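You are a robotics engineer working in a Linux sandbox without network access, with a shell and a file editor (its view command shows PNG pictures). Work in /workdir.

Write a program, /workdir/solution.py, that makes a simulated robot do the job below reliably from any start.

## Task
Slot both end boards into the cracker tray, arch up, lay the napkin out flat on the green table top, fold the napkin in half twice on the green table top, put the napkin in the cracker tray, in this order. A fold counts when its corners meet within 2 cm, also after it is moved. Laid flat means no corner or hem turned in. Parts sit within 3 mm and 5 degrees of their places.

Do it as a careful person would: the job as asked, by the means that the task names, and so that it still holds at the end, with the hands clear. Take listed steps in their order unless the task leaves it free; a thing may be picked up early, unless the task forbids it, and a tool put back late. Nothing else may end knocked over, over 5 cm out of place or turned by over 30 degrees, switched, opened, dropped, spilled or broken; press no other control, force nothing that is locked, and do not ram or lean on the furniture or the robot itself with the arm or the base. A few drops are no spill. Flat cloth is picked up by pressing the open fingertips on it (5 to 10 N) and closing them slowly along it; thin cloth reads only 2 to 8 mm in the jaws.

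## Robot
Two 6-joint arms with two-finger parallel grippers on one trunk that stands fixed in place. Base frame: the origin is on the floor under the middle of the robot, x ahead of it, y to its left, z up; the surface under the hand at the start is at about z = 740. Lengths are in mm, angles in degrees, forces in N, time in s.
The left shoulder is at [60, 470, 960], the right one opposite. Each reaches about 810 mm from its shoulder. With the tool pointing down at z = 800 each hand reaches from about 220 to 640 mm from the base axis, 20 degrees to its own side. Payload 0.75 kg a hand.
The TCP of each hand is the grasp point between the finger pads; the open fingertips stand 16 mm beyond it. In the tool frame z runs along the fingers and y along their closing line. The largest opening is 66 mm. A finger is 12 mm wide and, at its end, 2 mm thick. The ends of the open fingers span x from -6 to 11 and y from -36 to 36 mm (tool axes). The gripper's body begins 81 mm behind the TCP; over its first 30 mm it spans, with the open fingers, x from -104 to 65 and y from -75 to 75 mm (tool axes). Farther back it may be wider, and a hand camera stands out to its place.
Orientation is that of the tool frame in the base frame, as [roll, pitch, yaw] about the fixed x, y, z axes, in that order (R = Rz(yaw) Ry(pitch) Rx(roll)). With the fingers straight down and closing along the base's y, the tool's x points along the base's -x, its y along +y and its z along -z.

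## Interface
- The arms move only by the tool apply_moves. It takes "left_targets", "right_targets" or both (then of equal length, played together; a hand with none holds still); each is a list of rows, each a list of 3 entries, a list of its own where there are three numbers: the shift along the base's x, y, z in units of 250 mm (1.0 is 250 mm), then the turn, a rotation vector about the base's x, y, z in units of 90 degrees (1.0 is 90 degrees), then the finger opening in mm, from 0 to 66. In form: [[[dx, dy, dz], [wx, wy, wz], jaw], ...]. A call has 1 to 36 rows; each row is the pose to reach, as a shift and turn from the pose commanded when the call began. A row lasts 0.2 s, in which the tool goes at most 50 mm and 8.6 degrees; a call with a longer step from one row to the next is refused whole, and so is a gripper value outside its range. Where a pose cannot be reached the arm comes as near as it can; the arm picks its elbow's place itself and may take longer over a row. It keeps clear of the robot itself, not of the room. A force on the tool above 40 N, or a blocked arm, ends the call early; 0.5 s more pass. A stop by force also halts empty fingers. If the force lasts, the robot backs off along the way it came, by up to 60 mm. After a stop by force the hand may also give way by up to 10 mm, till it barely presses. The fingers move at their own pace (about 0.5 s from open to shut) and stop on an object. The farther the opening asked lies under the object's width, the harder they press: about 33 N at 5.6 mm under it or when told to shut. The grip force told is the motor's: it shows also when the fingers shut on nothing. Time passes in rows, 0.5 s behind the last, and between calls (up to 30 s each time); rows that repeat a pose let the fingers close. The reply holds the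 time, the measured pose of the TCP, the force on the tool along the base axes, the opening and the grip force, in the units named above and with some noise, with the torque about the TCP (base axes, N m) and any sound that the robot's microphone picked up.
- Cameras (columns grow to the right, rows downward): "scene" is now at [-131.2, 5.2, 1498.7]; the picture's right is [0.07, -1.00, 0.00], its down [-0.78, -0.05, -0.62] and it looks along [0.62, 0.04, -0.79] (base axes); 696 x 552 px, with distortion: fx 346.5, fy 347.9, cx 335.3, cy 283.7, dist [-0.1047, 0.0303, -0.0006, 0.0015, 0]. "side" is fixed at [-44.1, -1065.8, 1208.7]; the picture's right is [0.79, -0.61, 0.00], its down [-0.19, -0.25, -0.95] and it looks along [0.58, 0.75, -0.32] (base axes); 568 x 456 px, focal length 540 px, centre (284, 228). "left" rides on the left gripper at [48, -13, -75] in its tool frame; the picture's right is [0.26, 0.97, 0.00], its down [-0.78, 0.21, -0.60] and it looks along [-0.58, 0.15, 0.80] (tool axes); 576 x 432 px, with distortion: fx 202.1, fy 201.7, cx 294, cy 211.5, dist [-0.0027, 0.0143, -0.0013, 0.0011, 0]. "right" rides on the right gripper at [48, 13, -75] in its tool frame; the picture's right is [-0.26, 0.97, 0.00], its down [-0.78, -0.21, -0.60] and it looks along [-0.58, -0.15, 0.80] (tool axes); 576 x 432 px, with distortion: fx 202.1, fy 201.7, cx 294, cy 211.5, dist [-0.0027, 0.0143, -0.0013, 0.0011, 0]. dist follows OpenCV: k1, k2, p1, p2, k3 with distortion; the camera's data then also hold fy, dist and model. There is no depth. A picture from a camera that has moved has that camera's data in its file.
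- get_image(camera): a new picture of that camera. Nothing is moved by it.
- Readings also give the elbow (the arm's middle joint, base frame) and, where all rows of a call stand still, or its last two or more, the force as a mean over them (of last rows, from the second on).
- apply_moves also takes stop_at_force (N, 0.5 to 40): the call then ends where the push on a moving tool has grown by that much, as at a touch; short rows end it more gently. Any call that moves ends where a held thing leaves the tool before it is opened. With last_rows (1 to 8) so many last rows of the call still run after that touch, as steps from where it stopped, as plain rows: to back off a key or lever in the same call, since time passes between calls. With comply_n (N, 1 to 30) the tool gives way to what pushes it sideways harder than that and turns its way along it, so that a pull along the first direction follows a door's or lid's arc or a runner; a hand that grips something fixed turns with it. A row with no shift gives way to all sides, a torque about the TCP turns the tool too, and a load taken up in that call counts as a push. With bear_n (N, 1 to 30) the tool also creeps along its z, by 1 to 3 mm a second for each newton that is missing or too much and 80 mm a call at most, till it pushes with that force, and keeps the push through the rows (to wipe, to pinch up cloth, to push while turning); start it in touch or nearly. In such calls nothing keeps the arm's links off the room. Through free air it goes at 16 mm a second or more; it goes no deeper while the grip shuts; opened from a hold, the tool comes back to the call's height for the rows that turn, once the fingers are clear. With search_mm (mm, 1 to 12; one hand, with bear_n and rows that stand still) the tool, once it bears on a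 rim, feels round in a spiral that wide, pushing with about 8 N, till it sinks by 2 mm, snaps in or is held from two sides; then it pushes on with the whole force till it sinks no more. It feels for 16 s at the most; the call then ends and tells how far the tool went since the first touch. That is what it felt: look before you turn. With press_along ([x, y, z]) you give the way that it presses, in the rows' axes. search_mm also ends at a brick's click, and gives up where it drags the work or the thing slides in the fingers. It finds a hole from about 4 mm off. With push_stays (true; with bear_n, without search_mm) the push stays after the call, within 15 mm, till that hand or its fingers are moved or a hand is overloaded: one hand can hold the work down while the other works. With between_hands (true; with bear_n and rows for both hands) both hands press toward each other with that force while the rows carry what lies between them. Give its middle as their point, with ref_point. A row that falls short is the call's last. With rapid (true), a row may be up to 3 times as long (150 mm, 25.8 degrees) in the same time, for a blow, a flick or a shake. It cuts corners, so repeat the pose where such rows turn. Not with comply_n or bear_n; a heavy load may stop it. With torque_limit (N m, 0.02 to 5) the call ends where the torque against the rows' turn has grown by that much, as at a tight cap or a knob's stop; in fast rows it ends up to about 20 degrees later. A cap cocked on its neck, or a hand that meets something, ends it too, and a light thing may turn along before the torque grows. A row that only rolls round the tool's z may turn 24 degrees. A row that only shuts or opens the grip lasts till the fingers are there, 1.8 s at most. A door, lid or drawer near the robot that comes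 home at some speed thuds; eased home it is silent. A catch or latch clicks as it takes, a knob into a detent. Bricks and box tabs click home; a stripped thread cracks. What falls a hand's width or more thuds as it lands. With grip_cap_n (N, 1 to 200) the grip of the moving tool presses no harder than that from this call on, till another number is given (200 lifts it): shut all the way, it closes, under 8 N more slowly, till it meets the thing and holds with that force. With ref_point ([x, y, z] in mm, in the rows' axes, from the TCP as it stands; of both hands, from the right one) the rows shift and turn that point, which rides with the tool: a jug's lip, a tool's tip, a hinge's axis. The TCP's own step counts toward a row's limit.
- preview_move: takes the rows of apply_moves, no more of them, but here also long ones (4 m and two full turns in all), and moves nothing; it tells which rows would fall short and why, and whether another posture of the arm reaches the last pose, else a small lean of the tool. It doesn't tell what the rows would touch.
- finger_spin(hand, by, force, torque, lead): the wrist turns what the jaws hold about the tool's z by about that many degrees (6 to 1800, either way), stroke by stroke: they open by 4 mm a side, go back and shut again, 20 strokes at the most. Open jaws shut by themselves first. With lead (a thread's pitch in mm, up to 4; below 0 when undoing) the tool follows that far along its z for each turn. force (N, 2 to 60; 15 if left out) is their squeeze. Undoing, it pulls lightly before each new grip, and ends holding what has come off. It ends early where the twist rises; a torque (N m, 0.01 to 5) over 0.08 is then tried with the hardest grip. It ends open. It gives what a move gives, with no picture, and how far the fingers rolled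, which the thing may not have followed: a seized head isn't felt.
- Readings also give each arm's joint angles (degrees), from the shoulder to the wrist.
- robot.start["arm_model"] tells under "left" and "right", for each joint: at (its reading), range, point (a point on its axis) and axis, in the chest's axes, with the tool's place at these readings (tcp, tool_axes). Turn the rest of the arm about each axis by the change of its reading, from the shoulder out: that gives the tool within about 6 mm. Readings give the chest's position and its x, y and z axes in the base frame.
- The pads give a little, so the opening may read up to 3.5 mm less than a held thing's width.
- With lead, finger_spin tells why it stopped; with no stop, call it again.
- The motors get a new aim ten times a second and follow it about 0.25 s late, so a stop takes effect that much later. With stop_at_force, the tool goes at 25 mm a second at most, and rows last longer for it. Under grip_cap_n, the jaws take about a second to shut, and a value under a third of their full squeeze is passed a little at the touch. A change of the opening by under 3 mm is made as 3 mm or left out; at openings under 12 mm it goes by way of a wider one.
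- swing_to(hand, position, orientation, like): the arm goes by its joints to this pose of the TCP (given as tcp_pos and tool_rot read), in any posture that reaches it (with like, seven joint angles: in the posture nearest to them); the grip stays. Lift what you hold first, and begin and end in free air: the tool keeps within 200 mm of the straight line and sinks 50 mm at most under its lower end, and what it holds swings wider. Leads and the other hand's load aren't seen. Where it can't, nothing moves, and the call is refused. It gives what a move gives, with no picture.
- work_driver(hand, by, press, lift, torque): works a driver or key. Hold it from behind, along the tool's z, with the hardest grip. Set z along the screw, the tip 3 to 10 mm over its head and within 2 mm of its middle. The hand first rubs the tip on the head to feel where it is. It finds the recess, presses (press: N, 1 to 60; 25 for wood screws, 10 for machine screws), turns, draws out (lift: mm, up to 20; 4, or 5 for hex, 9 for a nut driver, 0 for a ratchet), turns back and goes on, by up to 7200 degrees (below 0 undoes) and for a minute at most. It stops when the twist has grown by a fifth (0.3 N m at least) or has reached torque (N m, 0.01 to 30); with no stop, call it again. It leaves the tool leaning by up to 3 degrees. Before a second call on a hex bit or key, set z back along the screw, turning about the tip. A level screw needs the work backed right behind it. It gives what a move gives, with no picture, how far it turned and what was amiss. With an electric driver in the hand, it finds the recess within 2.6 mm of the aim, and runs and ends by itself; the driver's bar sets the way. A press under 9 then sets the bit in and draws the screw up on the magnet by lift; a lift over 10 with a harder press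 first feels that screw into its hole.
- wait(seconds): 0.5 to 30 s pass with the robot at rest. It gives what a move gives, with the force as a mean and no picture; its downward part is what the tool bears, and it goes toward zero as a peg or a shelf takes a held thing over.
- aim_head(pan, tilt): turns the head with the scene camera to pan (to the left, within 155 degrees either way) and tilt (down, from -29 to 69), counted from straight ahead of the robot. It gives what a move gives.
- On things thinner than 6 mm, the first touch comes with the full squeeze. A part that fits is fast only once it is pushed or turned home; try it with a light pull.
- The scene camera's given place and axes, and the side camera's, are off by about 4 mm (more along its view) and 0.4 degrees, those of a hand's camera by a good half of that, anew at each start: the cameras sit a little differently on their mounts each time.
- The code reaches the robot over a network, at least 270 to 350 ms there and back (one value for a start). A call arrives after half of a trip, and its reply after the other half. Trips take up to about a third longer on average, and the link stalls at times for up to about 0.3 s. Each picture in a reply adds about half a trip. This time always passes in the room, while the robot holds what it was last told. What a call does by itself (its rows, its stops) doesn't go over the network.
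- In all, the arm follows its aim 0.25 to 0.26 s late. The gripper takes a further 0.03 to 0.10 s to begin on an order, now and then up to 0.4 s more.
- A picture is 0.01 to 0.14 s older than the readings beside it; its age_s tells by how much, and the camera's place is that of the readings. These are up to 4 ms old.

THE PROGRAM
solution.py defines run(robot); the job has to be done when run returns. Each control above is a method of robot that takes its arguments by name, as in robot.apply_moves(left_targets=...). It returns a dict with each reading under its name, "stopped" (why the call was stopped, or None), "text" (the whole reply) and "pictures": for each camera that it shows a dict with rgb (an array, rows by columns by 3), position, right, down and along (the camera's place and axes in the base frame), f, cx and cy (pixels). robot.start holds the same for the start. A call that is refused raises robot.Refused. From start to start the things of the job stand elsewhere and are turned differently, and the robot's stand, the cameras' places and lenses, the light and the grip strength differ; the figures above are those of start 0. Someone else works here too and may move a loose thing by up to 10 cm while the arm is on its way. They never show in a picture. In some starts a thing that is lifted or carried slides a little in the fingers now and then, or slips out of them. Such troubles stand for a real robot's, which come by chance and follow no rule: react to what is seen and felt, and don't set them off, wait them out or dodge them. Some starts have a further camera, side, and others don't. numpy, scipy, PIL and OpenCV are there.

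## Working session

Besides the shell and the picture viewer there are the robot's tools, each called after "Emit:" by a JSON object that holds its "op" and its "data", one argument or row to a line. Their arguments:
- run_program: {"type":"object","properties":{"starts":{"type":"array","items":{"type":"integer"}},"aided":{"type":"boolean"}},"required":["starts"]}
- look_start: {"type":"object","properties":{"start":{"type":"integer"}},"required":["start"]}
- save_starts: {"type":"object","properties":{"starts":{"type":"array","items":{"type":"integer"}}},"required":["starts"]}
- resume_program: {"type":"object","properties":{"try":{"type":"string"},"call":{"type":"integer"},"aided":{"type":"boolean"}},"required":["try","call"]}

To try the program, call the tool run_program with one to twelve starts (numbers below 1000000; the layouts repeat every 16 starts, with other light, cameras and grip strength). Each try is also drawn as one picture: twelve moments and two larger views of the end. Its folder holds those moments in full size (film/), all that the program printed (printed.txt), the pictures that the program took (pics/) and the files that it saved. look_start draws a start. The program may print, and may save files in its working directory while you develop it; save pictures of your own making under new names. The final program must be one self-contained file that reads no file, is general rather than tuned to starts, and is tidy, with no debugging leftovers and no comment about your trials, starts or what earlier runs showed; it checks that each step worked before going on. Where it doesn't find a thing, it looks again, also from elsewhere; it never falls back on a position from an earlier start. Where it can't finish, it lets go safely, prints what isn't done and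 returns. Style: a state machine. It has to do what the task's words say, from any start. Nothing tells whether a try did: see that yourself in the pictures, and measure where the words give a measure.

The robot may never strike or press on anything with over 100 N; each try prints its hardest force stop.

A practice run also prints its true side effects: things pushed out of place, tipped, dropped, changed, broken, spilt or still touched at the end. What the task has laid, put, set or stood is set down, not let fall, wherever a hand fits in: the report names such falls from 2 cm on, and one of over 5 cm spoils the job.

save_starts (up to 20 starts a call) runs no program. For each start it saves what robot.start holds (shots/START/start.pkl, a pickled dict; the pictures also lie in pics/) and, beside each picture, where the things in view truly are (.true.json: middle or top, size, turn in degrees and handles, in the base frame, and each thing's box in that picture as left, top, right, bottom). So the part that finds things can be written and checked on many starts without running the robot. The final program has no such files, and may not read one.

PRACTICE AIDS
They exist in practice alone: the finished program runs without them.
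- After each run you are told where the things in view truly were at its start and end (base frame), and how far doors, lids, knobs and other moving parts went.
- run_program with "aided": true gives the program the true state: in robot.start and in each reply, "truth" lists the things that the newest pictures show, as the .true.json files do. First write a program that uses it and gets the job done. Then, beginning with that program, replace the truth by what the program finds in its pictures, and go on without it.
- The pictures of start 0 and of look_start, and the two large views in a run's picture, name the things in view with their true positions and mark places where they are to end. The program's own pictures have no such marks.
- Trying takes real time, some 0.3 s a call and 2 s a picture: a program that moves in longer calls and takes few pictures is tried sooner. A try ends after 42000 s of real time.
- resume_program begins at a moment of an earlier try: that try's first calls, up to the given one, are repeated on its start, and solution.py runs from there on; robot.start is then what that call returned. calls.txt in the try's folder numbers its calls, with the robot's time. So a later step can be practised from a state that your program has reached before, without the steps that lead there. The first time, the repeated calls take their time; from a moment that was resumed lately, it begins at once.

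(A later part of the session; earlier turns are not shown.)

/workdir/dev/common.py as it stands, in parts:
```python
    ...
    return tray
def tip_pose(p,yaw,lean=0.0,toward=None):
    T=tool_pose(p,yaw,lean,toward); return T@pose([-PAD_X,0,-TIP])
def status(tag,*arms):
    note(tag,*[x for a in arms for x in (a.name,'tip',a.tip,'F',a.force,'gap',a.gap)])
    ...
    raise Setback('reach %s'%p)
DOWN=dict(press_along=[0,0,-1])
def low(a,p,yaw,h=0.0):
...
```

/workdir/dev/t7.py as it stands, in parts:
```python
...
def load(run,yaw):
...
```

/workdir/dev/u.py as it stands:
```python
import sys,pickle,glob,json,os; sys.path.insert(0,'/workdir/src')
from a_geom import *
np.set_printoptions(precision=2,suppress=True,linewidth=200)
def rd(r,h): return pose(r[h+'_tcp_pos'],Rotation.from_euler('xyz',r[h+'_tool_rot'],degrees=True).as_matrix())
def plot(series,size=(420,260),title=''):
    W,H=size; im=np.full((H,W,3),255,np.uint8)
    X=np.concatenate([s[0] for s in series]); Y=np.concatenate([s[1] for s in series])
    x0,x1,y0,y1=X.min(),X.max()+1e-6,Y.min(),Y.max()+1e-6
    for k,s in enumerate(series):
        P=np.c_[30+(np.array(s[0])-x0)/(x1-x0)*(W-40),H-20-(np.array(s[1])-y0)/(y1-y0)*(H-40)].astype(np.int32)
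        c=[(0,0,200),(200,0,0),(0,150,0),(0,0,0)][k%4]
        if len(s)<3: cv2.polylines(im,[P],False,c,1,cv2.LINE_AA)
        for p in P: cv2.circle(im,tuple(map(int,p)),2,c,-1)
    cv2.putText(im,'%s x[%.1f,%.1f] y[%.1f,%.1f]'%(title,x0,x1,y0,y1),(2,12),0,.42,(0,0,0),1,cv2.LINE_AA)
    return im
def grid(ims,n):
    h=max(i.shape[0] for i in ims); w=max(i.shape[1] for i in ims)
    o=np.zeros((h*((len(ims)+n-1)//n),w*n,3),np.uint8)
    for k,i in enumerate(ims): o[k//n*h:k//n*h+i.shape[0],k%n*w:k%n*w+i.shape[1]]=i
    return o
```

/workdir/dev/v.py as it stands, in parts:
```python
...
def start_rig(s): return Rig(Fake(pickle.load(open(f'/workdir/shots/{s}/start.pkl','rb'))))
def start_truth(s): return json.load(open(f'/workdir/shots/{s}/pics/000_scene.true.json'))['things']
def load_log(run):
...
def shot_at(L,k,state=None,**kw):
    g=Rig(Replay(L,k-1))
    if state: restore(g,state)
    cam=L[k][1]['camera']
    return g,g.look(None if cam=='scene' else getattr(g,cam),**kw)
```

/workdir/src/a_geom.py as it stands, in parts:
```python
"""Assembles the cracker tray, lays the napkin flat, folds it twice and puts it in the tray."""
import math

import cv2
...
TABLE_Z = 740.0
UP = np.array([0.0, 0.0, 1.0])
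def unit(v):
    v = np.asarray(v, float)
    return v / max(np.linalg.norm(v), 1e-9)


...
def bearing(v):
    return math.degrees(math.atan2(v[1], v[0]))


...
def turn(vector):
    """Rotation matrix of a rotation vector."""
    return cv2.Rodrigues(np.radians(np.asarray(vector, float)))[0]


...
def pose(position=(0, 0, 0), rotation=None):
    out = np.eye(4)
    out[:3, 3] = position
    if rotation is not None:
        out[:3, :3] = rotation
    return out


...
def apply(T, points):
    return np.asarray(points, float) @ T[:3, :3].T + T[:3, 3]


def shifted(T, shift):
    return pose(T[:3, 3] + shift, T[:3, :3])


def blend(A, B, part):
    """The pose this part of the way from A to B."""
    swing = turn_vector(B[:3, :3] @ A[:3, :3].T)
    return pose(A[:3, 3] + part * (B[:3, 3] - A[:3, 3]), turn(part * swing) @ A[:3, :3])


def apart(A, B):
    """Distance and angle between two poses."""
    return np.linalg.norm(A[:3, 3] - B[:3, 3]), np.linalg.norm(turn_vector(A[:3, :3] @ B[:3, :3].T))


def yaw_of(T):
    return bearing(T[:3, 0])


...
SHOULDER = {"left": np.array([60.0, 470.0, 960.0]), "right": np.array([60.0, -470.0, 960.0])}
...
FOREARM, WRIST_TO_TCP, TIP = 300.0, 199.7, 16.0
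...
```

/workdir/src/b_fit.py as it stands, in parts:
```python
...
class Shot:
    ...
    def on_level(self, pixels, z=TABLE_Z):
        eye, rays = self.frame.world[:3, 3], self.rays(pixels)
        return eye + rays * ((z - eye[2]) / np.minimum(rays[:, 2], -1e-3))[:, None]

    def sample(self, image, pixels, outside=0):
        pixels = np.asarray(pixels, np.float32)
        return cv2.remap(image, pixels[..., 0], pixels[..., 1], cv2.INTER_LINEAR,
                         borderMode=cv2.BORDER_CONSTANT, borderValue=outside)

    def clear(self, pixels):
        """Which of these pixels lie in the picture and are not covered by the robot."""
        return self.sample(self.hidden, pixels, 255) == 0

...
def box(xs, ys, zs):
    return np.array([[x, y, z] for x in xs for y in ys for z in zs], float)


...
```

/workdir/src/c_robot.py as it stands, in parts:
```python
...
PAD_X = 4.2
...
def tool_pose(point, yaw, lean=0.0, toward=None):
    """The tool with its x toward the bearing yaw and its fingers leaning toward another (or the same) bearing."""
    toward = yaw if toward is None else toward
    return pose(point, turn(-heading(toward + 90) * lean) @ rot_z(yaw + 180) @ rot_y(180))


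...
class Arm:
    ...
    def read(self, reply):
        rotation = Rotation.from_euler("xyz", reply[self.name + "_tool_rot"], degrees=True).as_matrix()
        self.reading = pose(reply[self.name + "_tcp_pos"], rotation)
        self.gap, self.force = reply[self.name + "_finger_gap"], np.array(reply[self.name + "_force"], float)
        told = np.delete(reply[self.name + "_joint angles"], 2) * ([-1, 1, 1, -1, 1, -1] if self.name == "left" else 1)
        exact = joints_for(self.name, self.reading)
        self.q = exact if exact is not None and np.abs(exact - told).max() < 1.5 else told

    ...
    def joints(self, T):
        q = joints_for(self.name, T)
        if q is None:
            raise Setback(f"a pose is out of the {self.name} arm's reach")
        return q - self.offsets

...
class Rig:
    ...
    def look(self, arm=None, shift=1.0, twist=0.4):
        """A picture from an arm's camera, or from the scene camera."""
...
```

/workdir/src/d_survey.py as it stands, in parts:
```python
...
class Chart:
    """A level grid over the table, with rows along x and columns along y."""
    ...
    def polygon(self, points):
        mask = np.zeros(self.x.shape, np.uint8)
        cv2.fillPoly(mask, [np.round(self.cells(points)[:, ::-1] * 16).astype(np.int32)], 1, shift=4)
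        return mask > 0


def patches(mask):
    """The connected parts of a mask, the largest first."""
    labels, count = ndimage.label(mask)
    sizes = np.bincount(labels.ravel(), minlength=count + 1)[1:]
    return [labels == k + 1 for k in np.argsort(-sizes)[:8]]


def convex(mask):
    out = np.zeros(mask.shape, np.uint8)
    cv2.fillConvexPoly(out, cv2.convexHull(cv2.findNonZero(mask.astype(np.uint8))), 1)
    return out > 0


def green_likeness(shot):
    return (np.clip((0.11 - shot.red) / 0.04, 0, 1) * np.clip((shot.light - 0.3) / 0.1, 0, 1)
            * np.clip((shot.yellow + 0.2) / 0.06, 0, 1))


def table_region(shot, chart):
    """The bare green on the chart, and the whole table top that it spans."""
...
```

View /workdir/v/a.png

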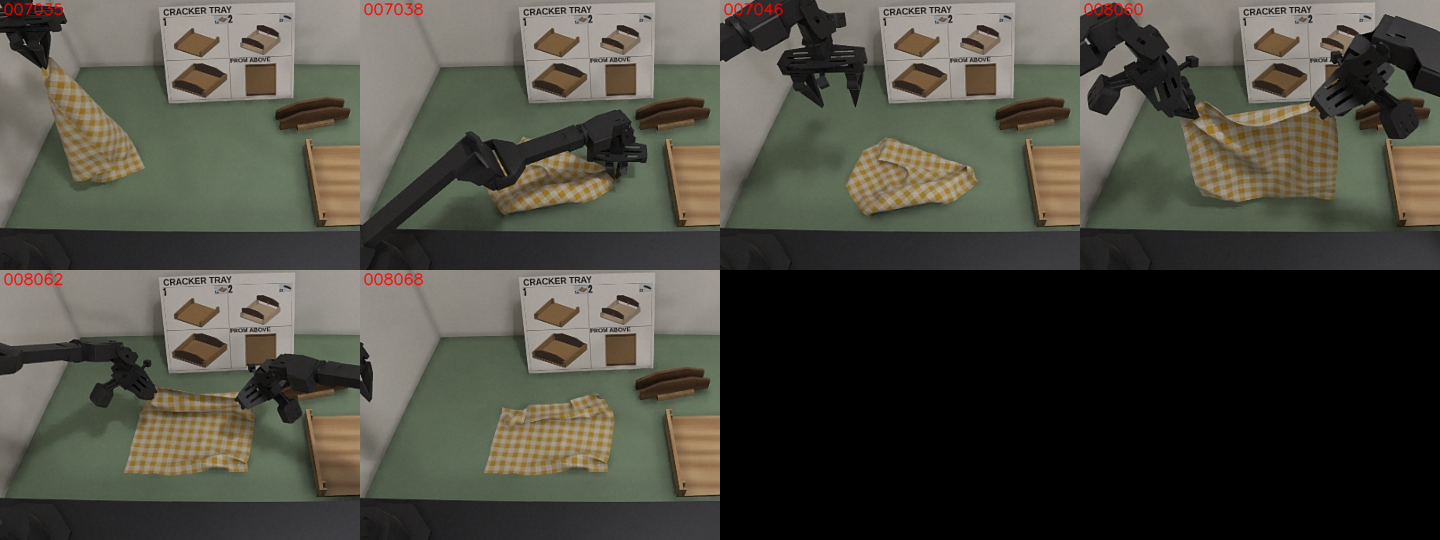

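```bash
cd /workdir/dev; cat > t14.py <<'E'
from v import *
ims=[]
for s in range(16):
    g=start_rig(s); sh=g.look(); T=start_truth(s)
    n=[t for t in T if t['name']=='napkin'][0]; b=n['box']; tr=T[0]['box']
    sl=np.s_[b[1]+8:b[3]-8,b[0]+8:b[2]-8]; st=np.s_[tr[1]+8:tr[3]-8,tr[0]+8:tr[2]-8]
    m=(sh.red[sl]>0.1)&(sh.hidden[sl]==0); mt=(sh.red[st]>0.1)&(sh.hidden[st]==0)
    P=lambda a:np.percentile(a,[3,25,50,75,97])
    print(s,sh.table_rgb,'cloth red',P(sh.red[sl][m]),'yel',P(sh.yellow[sl][m]),'light',P(sh.light[sl][m])[[0,2,4]],'| tray yel',P(sh.yellow[st][mt])[2:])
E
python3 t14.py; for d in ../runs/006*; do stat -c '%y %n' $d/log.pkl; tail -1 $d/printed.txt; done | paste - - | cut -c12-20,36-; grep -h leaflet ../shots/*/pics/*.true.json | head -3
```

```text
0 [109.12 127.15 100.41] cloth red [0.15 0.22 0.25 0.28 0.35] yel [-0.06  0.01  0.07  0.17  0.53] light [0.45 0.88 1.19] | tray yel [0.08 0.13 0.26]
1 [107.2  127.49 101.25] cloth red [0.17 0.23 0.25 0.28 0.34] yel [-0.07  0.02  0.08  0.18  0.47] light [0.47 0.94 1.27] | tray yel [0.11 0.14 0.24]
2 [118.07 129.25  96.68] cloth red [0.16 0.23 0.26 0.29 0.35] yel [-0.06  0.02  0.08  0.19  0.5 ] light [0.58 0.96 1.33] | tray yel [0.14 0.17 0.26]
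3 [109.84 126.42  97.44] cloth red [0.18 0.23 0.26 0.29 0.35] yel [-0.05  0.02  0.08  0.18  0.51] light [0.51 0.89 1.19] | tray yel [0.13 0.16 0.31]
4 [ 97.18 108.74  80.39] cloth red [0.16 0.23 0.26 0.29 0.35] yel [-0.08  0.02  0.08  0.18  0.51] light [0.61 0.96 1.38] | tray yel [0.12 0.15 0.37]
5 [105.57 122.8   98.68] cloth red [0.15 0.24 0.27 0.3  0.36] yel [-0.05  0.03  0.1   0.2   0.53] light [0.37 0.72 1.12] | tray yel [0.11 0.14 0.31]
6 [ 96.66 111.58  89.95] cloth red [0.16 0.23 0.26 0.29 0.35] yel [-0.06  0.02  0.08  0.19  0.56] light [0.64 1.01 1.35] | tray yel [0.12 0.15 0.35]
7 [114.14 126.97  97.23] cloth red [0.15 0.22 0.25 0.29 0.36] yel [-0.06  0.01  0.08  0.18  0.52] light [0.45 0.89 1.19] | tray yel [0.09 0.12 0.35]
8 [115.47 132.67 103.2 ] cloth red [0.16 0.22 0.24 0.27 0.32] yel [-0.09 -0.    0.05  0.13  0.41] light [0.72 1.07 1.31] | tray yel [0.12 0.15 0.3 ]
9 [ 93.85 107.22  87.6 ] cloth red [0.17 0.23 0.26 0.29 0.36] yel [-0.06  0.03  0.09  0.21  0.58] light [0.5  0.91 1.26] | tray yel [0.11 0.14 0.35]
10 [ 97.54 115.38  94.33] cloth red [0.15 0.22 0.25 0.28 0.35] yel [-0.09 -0.    0.06  0.16  0.53] light [0.62 1.02 1.43] | tray yel [0.16 0.19 0.36]
11 [ 94.09 103.31  79.76] cloth red [0.16 0.24 0.27 0.29 0.35] yel [-0.05  0.03  0.1   0.19  0.48] light [0.51 0.91 1.25] | tray yel [0.13 0.15 0.34]
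12 [87.17 99.43 81.28] cloth red [0.17 0.23 0.26 0.3  0.37] yel [-0.08  0.02  0.08  0.2   0.63] light [0.48 0.95 1.37] | tray yel [0.03 0.08 0.26]
13 [112.7  126.21  99.81] cloth red [0.17 0.23 0.26 0.29 0.34] yel [-0.06  0.03  0.1   0.19  0.47] light [0.54 0.93 1.26] | tray yel [0.11 0.14 0.28]
14 [132.59 144.73 108.83] cloth red [0.16 0.21 0.24 0.27 0.34] yel [-0.06  0.02  0.09  0.19  0.51] light [0.49 0.91 1.29] | tray yel [0.1  0.14 0.34]
15 [ 94.97 108.95  85.85] cloth red [0.17 0.23 0.26 0.29 0.35] yel [-0.07  0.02  0.08  0.18  0.52] light [0.56 0.9  1.22] | tray yel [0.11 0.14 0.27]
22:16:26. ../runs/006_start0/log.pkl	calls 35 sim 72 real 356
22:17:58. ../runs/006_start10/log.pkl	calls 35 sim 73 real 415
22:16:30. ../runs/006_start11/log.pkl	calls 35 sim 64 real 358
22:15:29. ../runs/006_start3/log.pkl	calls 35 sim 66 real 296
22:17:18. ../runs/006_start4/log.pkl	calls 35 sim 66 real 375
22:17:23. ../runs/006_start5/log.pkl	calls 35 sim 73 real 412
22:16:00. ../runs/006_start6/log.pkl	calls 35 sim 64 real 328
22:16:47. ../runs/006_start9/log.pkl	calls 35 sim 67 real 375
{"time_s": 0.0, "things": [{"name": "cracker tray", "centre": [358.0, -330.0, 761.0], "size": [250.0, 256.0, 42.0], "yaw": -94.0, "tilt": 0, "foot_top_z": [740.0, 782.0]}, {"name": "end board", "centre": [549.0, -142.0, 775.0], "size": [228.0, 10.0, 58.0], "yaw": -101.0, "tilt": 0, "foot_top_z": [746.0, 804.0], "box": [-15, 123, 77, 159]}, {"name": "end board", "centre": [592.0, -151.0, 775.0], "size": [228.0, 10.0, 58.0], "yaw": -101.0, "tilt": 0, "foot_top_z": [746.0, 804.0]}, {"name": "napkin", "centre": [368.0, 307.0, 759.0], "corners": [[481.0, 399.0, 762.0], [303.0, 392.0, 751.0], [260.0, 296.0, 741.0], [456.0, 179.0, 747.0]], "top_z": 797.0, "own_corners": [[337.0, 347.0, 741.0], [260.0, 296.0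, 741.0], [458.0, 227.0, 741.0], [481.0, 399.0, 762.0]], "lies_open": 0.3, "box": [253, 55, 424, 215]}, {"name": "green table top", "top": [545.0, 40.0, 740.0], "size": [1180.0, 680.0], "yaw": -90.0}, {"name": "cracker tray", "top": [358.0, -330.0, 748.0], "size": [214.0, 214.0], "yaw": -94.0}, {"name": "pineapple pulp bundle", "centre": [315.0, -740.0, 763.0], "size": [58.0, 58.0, 36.0], "yaw": -90.0, "tilt": 0, "foot_top_z": [745.0, 781.0]}, {"name": "small saucer", "centre": [315.0, -740.0, 748.0], "size": [110.0, 110.0, 16.0], "yaw": -90.0, "tilt": 0, "foot_top_z": [740.0, 756.0]}, {"name": "wooden piston", "centre": [350.0, -635.0, 763.0], "size": [71.0, 71.0, 46.0], "yaw": -90.0, "tilt": 0, "foot_top_z": [740.0, 786.0]}, {"name": "perforated sleeve", "centre": [485.0, -665.0, 775.0], "size": [80.0, 80.0, 70.0], "yaw": -90.0, "tilt": 0, "foot_top_z": [740.0, 810.0]}, {"name": "juice glass", "centre": [295.0, -855.0, 765.0], "size": [54.0, 53.0, 50.0], "yaw": -90.0, "tilt": 0, "foot_top_z": [740.0, 790.0]}, {"name": "juice pan", "centre": [469.0, -815.0, 753.0], "size": [130.0, 162.0, 26.0], "yaw": -90.0, "tilt": 0, "foot_top_z": [740.0, 766.0]}, {"name": "leaflet", "centre": [734.0, 78.0, 873.0], "size": [420.0, 193.0, 265.0], "yaw": -91.0, "tilt": 0, "foot_top_z": [740.0, 1005.0], "box": [64, 221, 276, 408]}, {"name": "press frame", "centre": [422.0, -1040.0, 858.0], "size": [222.0, 208.0, 236.0], "yaw": -90.0, "tilt": 0, "foot_top_z": [740.0, 976.0]}]}
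{"time_s": 0.0, "things": [{"name": "cracker tray", "centre": [358.0, -330.0, 761.0], "size": [250.0, 256.0, 42.0], "yaw": -94.0, "tilt": 0, "foot_top_z": [740.0, 782.0], "box": [455, -42, 629, 152]}, {"name": "end board", "centre": [549.0, -142.0, 775.0], "size": [228.0, 10.0, 58.0], "yaw": -101.0, "tilt": 0, "foot_top_z": [746.0, 804.0]}, {"name": "end board", "centre": [592.0, -151.0, 775.0], "size": [228.0, 10.0, 58.0], "yaw": -101.0, "tilt": 0, "foot_top_z": [746.0, 804.0]}, {"name": "napkin", "centre": [368.0, 307.0, 759.0], "corners": [[481.0, 399.0, 762.0], [303.0, 392.0, 751.0], [260.0, 296.0, 741.0], [456.0, 179.0, 747.0]], "top_z": 797.0, "own_corners": [[337.0, 347.0, 741.0], [260.0, 296.0, 741.0], [458.0, 227.0, 741.0], [481.0, 399.0, 762.0]], "lies_open": 0.3}, {"name": "green table top", "top": [545.0, 40.0, 740.0], "size": [1180.0, 680.0], "yaw": -90.0}, {"name": "cracker tray", "top": [358.0, -330.0, 748.0], "size": [214.0, 214.0], "yaw": -94.0}, {"name": "pineapple pulp bundle", "centre": [315.0, -740.0, 763.0], "size": [58.0, 58.0, 36.0], "yaw": -90.0, "tilt": 0, "foot_top_z": [745.0, 781.0], "box": [249, 77, 291, 126]}, {"name": "small saucer", "centre": [315.0, -740.0, 748.0], "size": [110.0, 110.0, 16.0], "yaw": -90.0, "tilt": 0, "foot_top_z": [740.0, 756.0], "box": [232, 52, 309, 140]}, {"name": "wooden piston", "centre": [350.0, -635.0, 763.0], "size": [71.0, 71.0, 46.0], "yaw": -90.0, "tilt": 0, "foot_top_z": [740.0, 786.0], "box": [322, 77, 371, 131]}, {"name": "perforated sleeve", "centre": [485.0, -665.0, 775.0], "size": [80.0, 80.0, 70.0], "yaw": -90.0, "tilt": 0, "foot_top_z": [740.0, 810.0], "box": [316, 166, 369, 225]}, {"name": "juice glass", "centre": [295.0, -855.0, 765.0], "size": [54.0, 53.0, 50.0], "yaw": -90.0, "tilt": 0, "foot_top_z":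 [740.0, 790.0], "box": [159, 88, 211, 135]}, {"name": "juice pan", "centre": [469.0, -815.0, 753.0], "size": [130.0, 162.0, 26.0], "yaw": -90.0, "tilt": 0, "foot_top_z": [740.0, 766.0], "box": [230, 157, 295, 235]}, {"name": "leaflet", "centre": [734.0, 78.0, 873.0], "size": [420.0, 193.0, 265.0], "yaw": -91.0, "tilt": 0, "foot_top_z": [740.0, 1005.0]}, {"name": "press frame", "centre": [422.0, -1040.0, 858.0], "size": [222.0, 208.0, 236.0], "yaw": -90.0, "tilt": 0, "foot_top_z": [740.0, 976.0], "box": [49, 146, 199, 328]}]}
{"time_s": 0.0, "things": [{"name": "cracker tray", "centre": [358.0, -330.0, 761.0], "size": [250.0, 256.0, 42.0], "yaw": -94.0, "tilt": 0, "foot_top_z": [740.0, 782.0], "box": [433, 252, 551, 361]}, {"name": "end board", "centre": [549.0, -142.0, 775.0], "size": [228.0, 10.0, 58.0], "yaw": -101.0, "tilt": 0, "foot_top_z": [746.0, 804.0], "box": [367, 224, 451, 253]}, {"name": "end board", "centre": [592.0, -151.0, 775.0], "size": [228.0, 10.0, 58.0], "yaw": -101.0, "tilt": 0, "foot_top_z": [746.0, 804.0], "box": [371, 213, 452, 241]}, {"name": "napkin", "centre": [368.0, 307.0, 759.0], "corners": [[481.0, 399.0, 762.0], [303.0, 392.0, 751.0], [260.0, 296.0, 741.0], [456.0, 179.0, 747.0]], "top_z": 797.0, "own_corners": [[337.0, 347.0, 741.0], [260.0, 296.0, 741.0], [458.0, 227.0, 741.0], [481.0, 399.0, 762.0]], "lies_open": 0.3, "box": [194, 244, 287, 324]}, {"name": "green table top", "top": [545.0, 40.0, 740.0], "size": [1180.0, 680.0], "yaw": -90.0}, {"name": "cracker tray", "top": [358.0, -330.0, 748.0], "size": [214.0, 214.0], "yaw": -94.0}, {"name": "pineapple pulp bundle", "centre": [315.0, -740.0, 763.0], "size": [58.0, 58.0, 36.0], "yaw": -90.0, "tilt": 0, "foot_top_z": [745.0, 781.0], "box": [637, 314, 669, 340]}, {"name": "small saucer",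 "centre": [315.0, -740.0, 748.0], "size": [110.0, 110.0, 16.0], "yaw": -90.0, "tilt": 0, "foot_top_z": [740.0, 756.0], "box": [626, 310, 673, 350]}, {"name": "wooden piston", "centre": [350.0, -635.0, 763.0], "size": [71.0, 71.0, 46.0], "yaw": -90.0, "tilt": 0, "foot_top_z": [740.0, 786.0], "box": [588, 303, 618, 329]}, {"name": "perforated sleeve", "centre": [485.0, -665.0, 775.0], "size": [80.0, 80.0, 70.0], "yaw": -90.0, "tilt": 0, "foot_top_z": [740.0, 810.0], "box": [581, 247, 626, 287]}, {"name": "juice glass", "centre": [295.0, -855.0, 765.0], "size": [54.0, 53.0, 50.0], "yaw": -90.0, "tilt": 0, "foot_top_z": [740.0, 790.0], "box": [684, 322, 701, 350]}, {"name": "juice pan", "centre": [469.0, -815.0, 753.0], "size": [130.0, 162.0, 26.0], "yaw": -90.0, "tilt": 0, "foot_top_z": [740.0, 766.0], "box": [623, 254, 678, 309]}, {"name": "leaflet", "centre": [734.0, 78.0, 873.0], "size": [420.0, 193.0, 265.0], "yaw": -91.0, "tilt": 0, "foot_top_z": [740.0, 1005.0], "box": [258, 104, 417, 219]}, {"name": "press frame", "centre": [422.0, -1040.0, 858.0], "size": [222.0, 208.0, 236.0], "yaw": -90.0, "tilt": 0, "foot_top_z": [740.0, 976.0], "box": [679, 255, 701, 307]}]}
```

```bash
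cd /workdir/dev; python3 - <<'E'
from v import *
for s in range(16):
    T=[t for f in glob.glob(f'/workdir/shots/{s}/pics/*.true.json') for t in json.load(open(f))['things']]
    g=lambda n:[t for t in T if t['name']==n]
    lf=g('leaflet'); tb=g('green table top')[0]; tr=g('cracker tray')[0]; rk=g('board rack')
    near=tb['top'][0]-340
    print(s,'near',near,'left',tb['top'][1]+590,'tray',tr['centre'][:2],tr['yaw'],'leaf',lf[0]['centre'][:2] if lf else None,lf[0]['yaw'] if lf else None,'depth',lf[0]['centre'][0]-96-near if lf else None,'boards',np.mean([b['centre'][:2] for b in g('end board')[:2]],0),g('end board')[0]['yaw'])
E
```

```text
0 near 255.0 left 630.0 tray [418.0, -350.0] -8.0 leaf None None depth None boards [ 633.5 -297. ] -100.0
1 near 305.0 left 630.0 tray [449.0, -191.0] -166.0 leaf None None depth None boards [ 720.5 -282. ] -118.0
2 near 255.0 left 630.0 tray [420.0, -344.0] 176.0 leaf None None depth None boards [ 654. -321.] -120.0
3 near 255.0 left 680.0 tray [424.0, -257.0] -95.0 leaf None None depth None boards [ 668.  -155.5] -86.0
4 near 205.0 left 680.0 tray [351.0, -256.0] -87.0 leaf None None depth None boards [ 585.5 -141.5] -111.0
5 near 255.0 left 630.0 tray [412.0, -325.0] -97.0 leaf None None depth None boards [ 655.5 -237.5] -101.0
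6 near 205.0 left 680.0 tray [352.0, -332.0] -84.0 leaf [694.0, 172.0] -100.0 depth 393.0 boards [ 616.5 -249.5] -81.0
7 near 305.0 left 630.0 tray [462.0, -347.0] 92.0 leaf None None depth None boards [ 684.5 -229.5] -81.0
8 near 205.0 left 680.0 tray [374.0, -252.0] -87.0 leaf [739.0, 182.0] -85.0 depth 438.0 boards [ 641. -223.] -91.0
9 near 205.0 left 630.0 tray [362.0, -301.0] -89.0 leaf None None depth None boards [ 604.5 -211. ] -77.0
10 near 205.0 left 630.0 tray [358.0, -330.0] -94.0 leaf [734.0, 78.0] -91.0 depth 433.0 boards [ 570.5 -146.5] -101.0
11 near 255.0 left 680.0 tray [400.0, -270.0] -93.0 leaf None None depth None boards [ 640. -244.] -120.0
12 near 255.0 left 630.0 tray [409.0, -299.0] -98.0 leaf None None depth None boards [ 662.5 -283.5] -124.0
13 near 205.0 left 680.0 tray [363.0, -240.0] -93.0 leaf None None depth None boards [ 592.5 -140.5] -118.0
14 near 255.0 left 630.0 tray [420.0, -298.0] -83.0 leaf None None depth None boards [ 669. -260.] -74.0
15 near 205.0 left 680.0 tray [360.0, -174.0] -93.0 leaf None None depth None boards [ 607.  -135.5] -76.0
```

```bash
cd /workdir; cat > src/e_reach.py <<'E'


# ---------------------------------------------------------------- the table at one look, and where the hands can go

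PLATFORM_X, PLATFORM_TOP, LOW_THINGS = 180.0, 820.0, 68.0
DOWN = [0.0, 0.0, -1.0]


def tip_pose(point, yaw, lean=0.0, toward=None):
    """Like tool_pose, for the point between the fingertips."""
    return tool_pose(point, yaw, lean, toward) @ pose([-PAD_X, 0, -TIP])


def tip_of(T):
    return apply(T, [PAD_X, 0, TIP])


def tool_yaw(T):
    """The yaw that tool_pose was given for this pose."""
    axis = np.cross(T[:3, 2], DOWN)
    upright = turn(unit(axis) * math.degrees(math.acos(np.clip(-T[2, 2], -1, 1)))) @ T[:3, :3]
    return yaw_of(upright)


def hand_points(gap):
    """Points on the outside of the hand behind the fingertips, in the tool's axes."""
    half, carriers = gap / 2, min(gap / 2 + 56, 75)
    return np.vstack([box([-8, 16], [-half - 11, half + 11], [-5]), box([-17, 23], [-half - 24, half + 24], [-30]),
                      box([-25, 31], [-carriers, 0, carriers], [-48]), box([76], [-25, 0, 25], [-72, -110]),
                      box([-35, 15, 62], [-76, -38, 0, 38, 76], [-78, -110]),
                      box([-106, -70], [-35, 0, 35], [-92, -130, -170, -215])])


def disc(radius):
    return cv2.getStructuringElement(cv2.MORPH_ELLIPSE, (2 * round(radius) + 1,) * 2)


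def grown(mask, cells):
    """The mask grown, or shrunk, by this many cells."""
    return (cv2.dilate if cells > 0 else cv2.erode)(mask.astype(np.uint8), disc(abs(cells))) > 0


def cloth_mask(shot, chart, z, allowed):
    """The chart's cells that the gingham covers: its yellow checks and what is not green round them."""
    pixels = chart.pixels(shot, z)
    red, yellow, light = (shot.sample(image, pixels) for image in (shot.red, shot.yellow, shot.light))
    other = (red > 0.095) & shot.clear(pixels) & allowed
    checks = other & (yellow > 0.3) & (red < 0.42) & (light > 0.4)
    pale = other & (red < 0.24) & (light > 0.7)
    near = 18 / chart.cell
    parts = patches(grown(checks & grown(pale, near), 1.9 * near) & grown(other, -1))
    if not parts:
        return None
    core = max(parts, key=lambda part: np.sum(part & checks))
    if np.sum(core & checks) * chart.cell ** 2 < 250:
        return None
    return ndimage.binary_fill_holes(grown(core, 1) & other)


class Table:
    """The table top in a picture of the scene camera: the napkin, the free space and the height of all else."""

    def __init__(self, shot, tray):
        self.chart = chart = Chart((60, 960), (-760, 760), 2.0)
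        green, top = table_region(shot, chart)
        pixels = chart.pixels(shot, TABLE_Z)
        self.near = chart.x[top].min()
        rim = apply(tray, box([-127, 127], [-130, 130], [0, 45]))
        beside = ~convex(chart.polygon(np.vstack([rim, shot.on_level(shot.pixels(rim))])[:8])
                         | self.spots(np.vstack([rim, shot.on_level(shot.pixels(rim))])))
        self.cloth = cloth_mask(shot, chart, TABLE_Z + 1, grown(top, 4) & beside)
        free = green | (~shot.clear(pixels) & top)
        if self.cloth is not None:
            free |= grown(self.cloth, 3) & top
        free = grown(grown(free, 4), -4) & beside
        self.space = chart.cell * (ndimage.distance_transform_edt(free) - ndimage.distance_transform_edt(~free))
        front = (chart.x < self.near + 8) & (chart.y < chart.y[top].max())
        self.berth = chart.cell * ndimage.distance_transform_edt(free | front)
        height = np.minimum(3.3 * chart.cell * ndimage.distance_transform_edt(~(free | front)), 280)
        wooden = (shot.sample(shot.red, pixels) > 0.28) & (shot.sample(shot.yellow, pixels) > -0.05)
        for part in patches(~free & top):
            if np.mean(wooden[part]) > 0.5:
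                height[grown(part, 3)] = np.minimum(height[grown(part, 3)] * 3, LOW_THINGS)
        height[~beside] = LOW_THINGS
        height[chart.x < PLATFORM_X + 6] = PLATFORM_TOP - TABLE_Z
        self.height = TABLE_Z + cv2.dilate(height.astype(np.float32), disc(4))

    def spots(self, points):
        mask = np.zeros(self.chart.x.shape, bool)
        mask[tuple(np.clip(self.chart.cells(points).round().astype(int), 0, np.array(mask.shape) - 1).T)] = True
        return mask

    def at(self, image, points):
        cells = np.clip(self.chart.cells(points).round().astype(int), 0, np.array(image.shape) - 1)
        return image[cells[..., 0], cells[..., 1]]

    def admits(self, T, gap):
        """Whether a hand at this pose keeps clear of the table and of what stands on it."""
        points = apply(T, hand_points(gap))
        return np.all(points[:, 2] > self.at(self.height, points) + 4)

    def stances(self, arm, point, along, gap, skews=(0,)):
        """(cost, pose) for both fingertips on the table at a point, closing along a bearing."""
        found = []
        for skew in skews:
            for yaw in (along + skew + 90, along + skew - 90):
                for lean in range(-35, 36, 5):
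                    T = tip_pose([point[0], point[1], TABLE_Z], yaw, lean)
                    slack = min(arm.slack(T), arm.slack(shifted(T, UP * 45)))
                    if slack > 3 and self.admits(T, gap):
                        roll = max(abs(arm.joints(T)[5]) - 100, 0) / 50
                        found.append(((lean / 25) ** 2 + (skew / 15) ** 2 + max(14 - slack, 0) / 6 + roll ** 2, T))
        return found

    def holds(self, arm, point, yaw, last):
        """(cost, pose) for the shut fingertips at a point in the air, coming from the last pose."""
        found, outward = [], bearing(np.asarray(point) - SHOULDER[arm.name])
        roll = arm.joints(last)[5]
        for lean, side in [(0, 0)] + [(a, b) for a in range(8, 73, 8) for b in (0, -35, 35, -70, 70, -120, 120, 180)
                                      if abs(b) < 60 or a < 40]:
            T = tip_pose(point, yaw, lean, outward + side)
            slack = arm.slack(T)
            if slack > 4 and abs(arm.joints(T)[5] - roll) < 120 and self.admits(T, 12):
                found.append((lean / 30 + apart(T, last)[1] / 60 + max(14 - slack, 0) / 4, T))
        return found

    def carry(self, start, stations):
        """Paths of poses from the start poses through stations (per arm: fingertip point and yaw), or None."""
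        paths, last = {arm: [] for arm in start}, start
        for station in stations:
            found = best_together({arm: self.holds(arm, *station[arm], last[arm]) for arm in start}, 12)
            if found is None or any(arm.slack(blend(last[arm], T, part)) < 1
                                    for arm, T in found[1].items() for part in (0.25, 0.5, 0.75)):
                return None
            last = found[1]
            for arm, T in last.items():
                paths[arm].append(T)
        return paths


def hands_apart(poses, gap):
    if len(poses) < 2:
        return True
    return spatial.distance.cdist(*(apply(T, hand_points(gap)) for T in poses)).min() > 36


def best_together(options, gap):
    """The cheapest (cost, pose per arm) of each arm's options with which the hands keep apart, or None."""
    lists = [sorted(found, key=lambda option: option[0])[:24] for found in options.values()]
    for choice in sorted(itertools.product(*lists), key=lambda choice: sum(option[0] for option in choice)):
        if hands_apart([option[1] for option in choice], gap):
            return sum(option[0] for option in choice), {arm: option[1] for arm, option in zip(options, choice)}
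    return None
E
python3 - <<'E'
s=open('src/e_reach.py').read()
s=s.replace('''        beside = ~convex(chart.polygon(np.vstack([rim, shot.on_level(shot.pixels(rim))])[:8])
                         | self.spots(np.vstack([rim, shot.on_level(shot.pixels(rim))])))
''','''        beside = ~chart.polygon(np.vstack([rim, shot.on_level(shot.pixels(rim))]))
''')
a=s.index("    def spots(");b=s.index("    def at(")
s=s[:a]+s[b:]
open('src/e_reach.py','w').write(s)
s=open('src/d_survey.py').read()
s=s.replace('''        mask = np.zeros(self.x.shape, np.uint8)
        cv2.fillPoly(mask, [np.round(self.cells(points)[:, ::-1] * 16).astype(np.int32)], 1, shift=4)
''','''        """The cells within the convex hull of these points."""
        mask = np.zeros(self.x.shape, np.uint8)
        cv2.fillConvexPoly(mask, cv2.convexHull(np.round(self.cells(points)[:, ::-1] * 16).astype(np.int32)), 1, shift=4)
''')
open('src/d_survey.py','w').write(s)
s=open('src/a_geom.py').read()
s=s.replace("import math\n","import itertools\nimport math\n")
open('src/a_geom.py','w').write(s)
s=open('dev/common.py').read()
a=s.index("def tip_pose");b=s.index("def status")
s=s[:a]+s[b:]
s=s.replace("DOWN=dict(press_along=[0,0,-1])","PD=dict(press_along=[0,0,-1])").replace("**DOWN","**PD")
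open('dev/common.py','w').write(s)
E
cd dev; cat > t15.py <<'E'
from v import *
import time
ims=[]
def show(tb,sh):
    im=sh.sample(sh.rgb,tb.chart.pixels(sh,741))[:,:,::-1].astype(np.uint8).copy()
    for m,c in ((tb.cloth,(0,0,255)),(tb.space>0,(0,255,0)),(tb.height>745,(255,255,0)),(tb.height>815,(255,0,255))):
        if m is not None: cv2.drawContours(im,cv2.findContours(m.astype(np.uint8),cv2.RETR_LIST,cv2.CHAIN_APPROX_NONE)[0],-1,c,1)
    return im[::-1,::-1][40:,20:700]
if __name__=='__main__':
  for s in (0,3,4,5,6,10):
    d=f'/workdir/runs/006_start{s}'; L=load_log(d); st=glob.glob(d+'/state_*.pkl')[0]
    k=max(i for i,e in enumerate(L[:18]) if e[0]=='get_image' and e[1]['camera']=='scene')
    g,sh=shot_at(L,k,st); t=time.time(); tb=Table(sh,pickle.load(open(st,'rb'))['extra']); print(s,tb.near,time.time()-t)
    ims.append(show(tb,sh))
  cv2.imwrite('/workdir/v/a.png',grid(ims,2))
E
python3 t15.py
```

```text
0 236.0 0.39827680587768555
3 238.0 0.427227258682251
4 222.0 0.3919637203216553
5 232.0 0.32682299613952637
6 218.0 0.3051745891571045
10 218.0 0.3266267776489258
```

View /workdir/v/a.png

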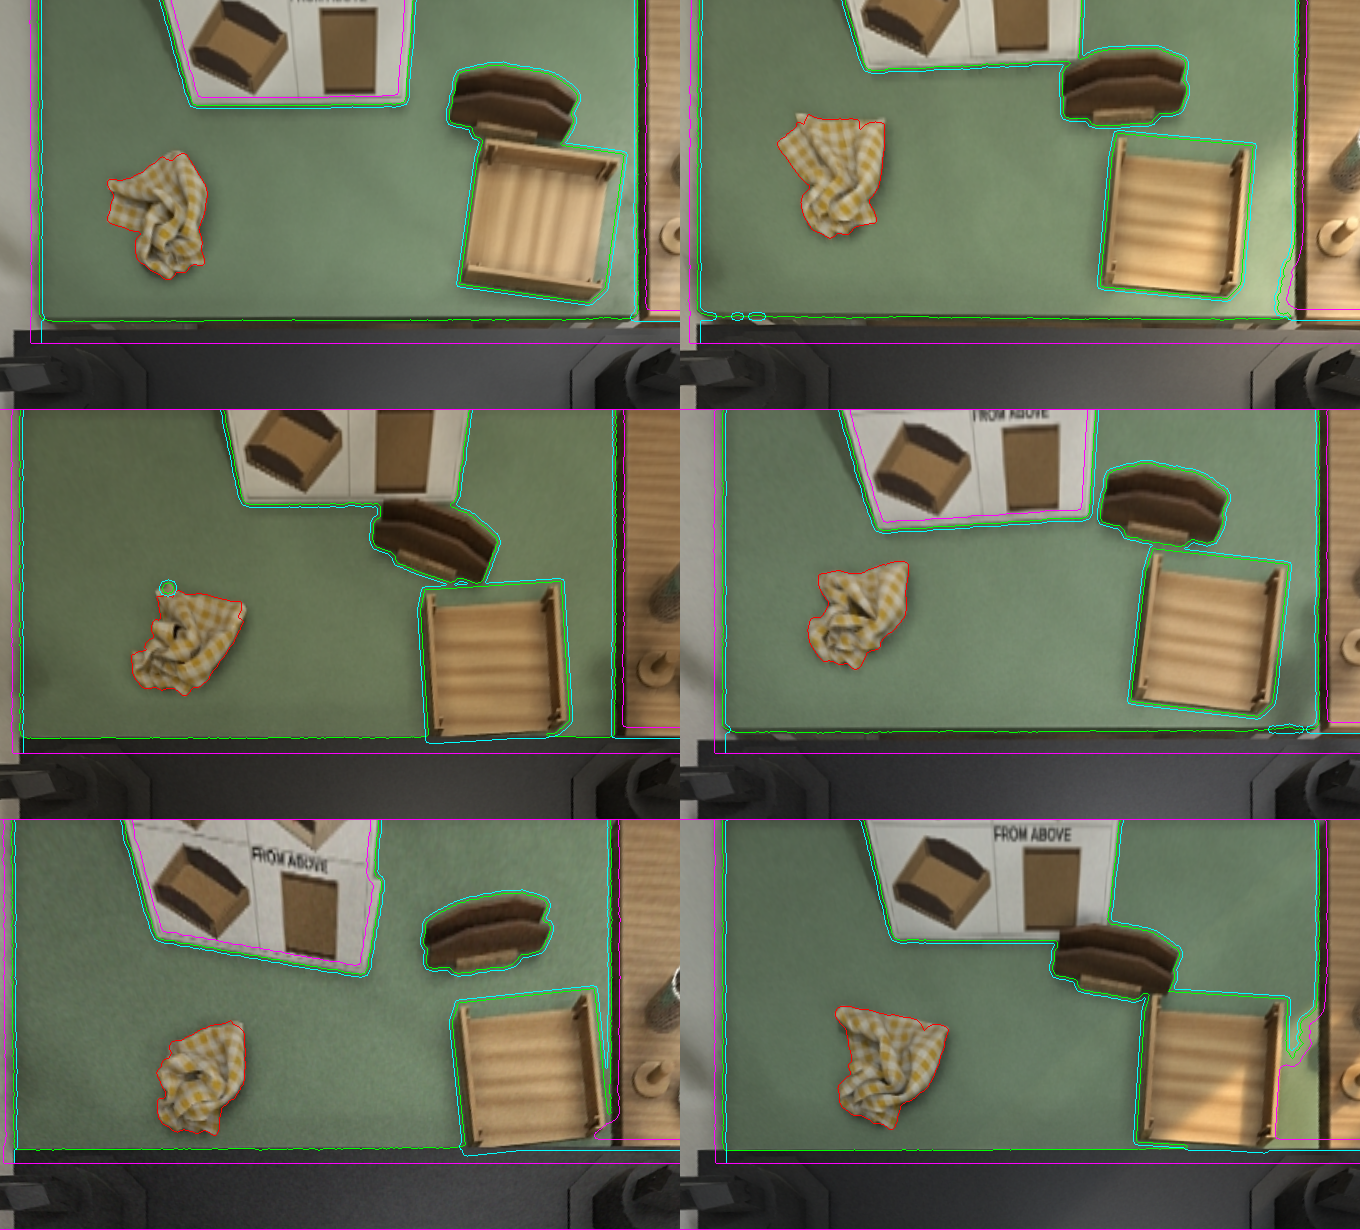

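```bash
cd /workdir/dev; python3 - <<'E'
from v import *
for s,pts in ((10,[(300,-485),(350,-500),(420,-520),(500,-480),(300,-420),(700,100),(680,200)]),(3,[(290,-470),(330,-480),(400,-470),(245,0),(250,200),(265,200),(770,100)]),(4,[(530,430),(300,500),(730,100)])):
    d=f'/workdir/runs/006_start{s}'; L=load_log(d); st=glob.glob(d+'/state_*.pkl')[0]
    k=max(i for i,e in enumerate(L[:18]) if e[0]=='get_image' and e[1]['camera']=='scene')
    g,sh=shot_at(L,k,st)
    px=sh.pixels(np.array([[x,y,740.] for x,y in pts]))[None]
    for p,r,y,l in zip(pts,*(sh.sample(cv2.blur(i,(3,3)),px)[0] for i in (sh.red,sh.yellow,sh.light))): print(s,p,'%.2f %.2f %.2f'%(r,y,l))
ims=[]
for s in range(16):
    g=start_rig(s); sh=g.look(); ch=Chart((200,900),(-600,700),4.0); px=ch.pixels(sh,740)
    ims.append(np.dstack([np.clip(sh.sample(sh.yellow,px)*400+100,0,255),np.clip(sh.sample(sh.light,px)*120,0,255),np.clip(sh.sample(sh.red,px)*900,0,255)]).astype(np.uint8)[::-1,::-1])
cv2.imwrite('/workdir/v/a.png',grid(ims,4))
E
```

```text
10 (300, -485) 0.13 0.17 1.26
10 (350, -500) 0.10 0.16 1.38
10 (420, -520) 0.09 0.11 1.49
10 (500, -480) 0.38 0.18 0.93
10 (300, -420) 0.38 0.14 0.97
10 (700, 100) 0.17 -0.15 1.53
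10 (680, 200) 0.26 -0.05 0.77
3 (290, -470) 0.09 -0.03 1.49
3 (330, -480) 0.09 -0.02 1.41
3 (400, -470) 0.06 -0.01 1.43
3 (245, 0) 0.04 0.05 0.60
3 (250, 200) 0.01 0.03 0.67
3 (265, 200) -0.00 -0.01 0.97
3 (770, 100) 0.15 -0.16 1.28
4 (530, 430) 0.00 0.01 0.98
4 (300, 500) -0.00 -0.01 0.94
4 (730, 100) 0.29 0.05 0.84
```

View /workdir/v/a.png

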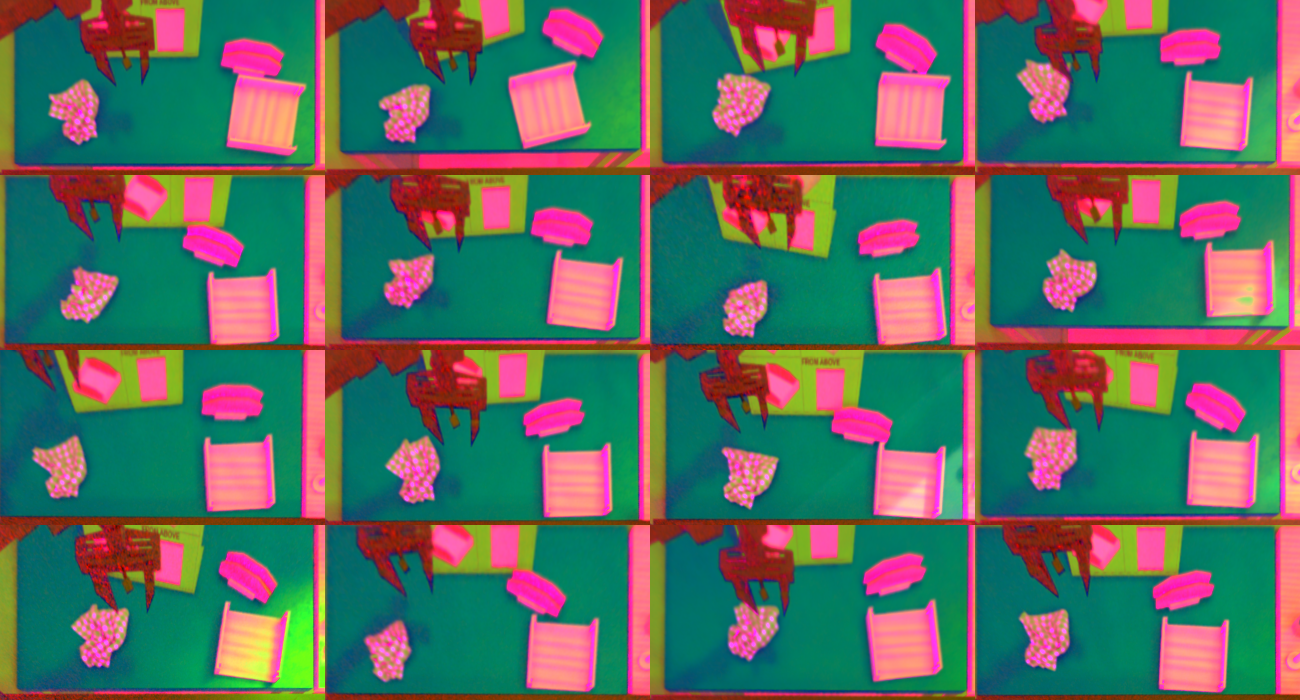

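```bash
cd /workdir; python3 - <<'E'
s=open('src/d_survey.py').read()
s=s.replace('''    return (np.clip((0.11 - shot.red) / 0.04, 0, 1) * np.clip((shot.light - 0.3) / 0.1, 0, 1)
''','''    sunlight = 0.3 * np.clip(shot.yellow, 0, 0.2) + 0.1 * np.clip(shot.light - 1.15, 0, 0.3)
    return (np.clip((0.11 + sunlight - shot.red) / 0.04, 0, 1) * np.clip((shot.light - 0.3) / 0.1, 0, 1)
''')
open('src/d_survey.py','w').write(s)
s=open('src/e_reach.py').read()
a=s.index("        self.near = chart.x[top].min()");b=s.index("    def at(")
s=s[:a]+'''        light = shot.sample(shot.light, pixels)
        lit = (green & (light > 0.8)).sum(axis=1)
        self.near = chart.x[np.argmax(lit > 0.45 * np.maximum(green.sum(axis=1), 200)), 0]
        top &= chart.x >= self.near
        rim = apply(tray, box([-127, 127], [-130, 130], [0, 45]))
        beside = ~chart.polygon(np.vstack([rim, shot.on_level(shot.pixels(rim))]))
        self.cloth = cloth_mask(shot, chart, TABLE_Z + 1, grown(top, 12) & beside)
        free = green | ~shot.clear(pixels) | (False if self.cloth is None else grown(self.cloth, 4))
        free = grown(grown(free, 4), -4) & beside & top
        front = (chart.x < self.near + 8) & (chart.y < chart.y[top].max() - 10)
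        self.berth = chart.cell * ndimage.distance_transform_edt(free | front & beside)
        depth = chart.cell * ndimage.distance_transform_edt(~(free | front))
        paper = grown(grown(~free & (shot.sample(shot.yellow, pixels) < -0.09) & (light > 0.85), -3), 24)
        height = np.where(paper | ~top, np.minimum(3.3 * depth, 280), np.minimum(8 * depth, LOW_THINGS))
        height[~beside] = LOW_THINGS
        height[chart.x < PLATFORM_X + 6] = PLATFORM_TOP - TABLE_Z
        self.height = TABLE_Z + cv2.dilate(height.astype(np.float32), disc(4))

'''+s[b:]
open('src/e_reach.py','w').write(s)
E
cd dev; sed -i 's/tb.space>0/tb.berth>0/' t15.py; python3 t15.py; python3 -c "
import cv2; im=cv2.imread('/workdir/v/a.png'); cv2.imwrite('/workdir/v/a.png',cv2.resize(im,None,fx=.7,fy=.7,interpolation=cv2.INTER_AREA))"
```

```text
0 248.0 0.3933548927307129
3 250.0 0.29694199562072754
4 228.0 0.36196398735046387
5 246.0 0.3783407211303711
6 226.0 0.3186056613922119
10 222.0 0.345367431640625
```

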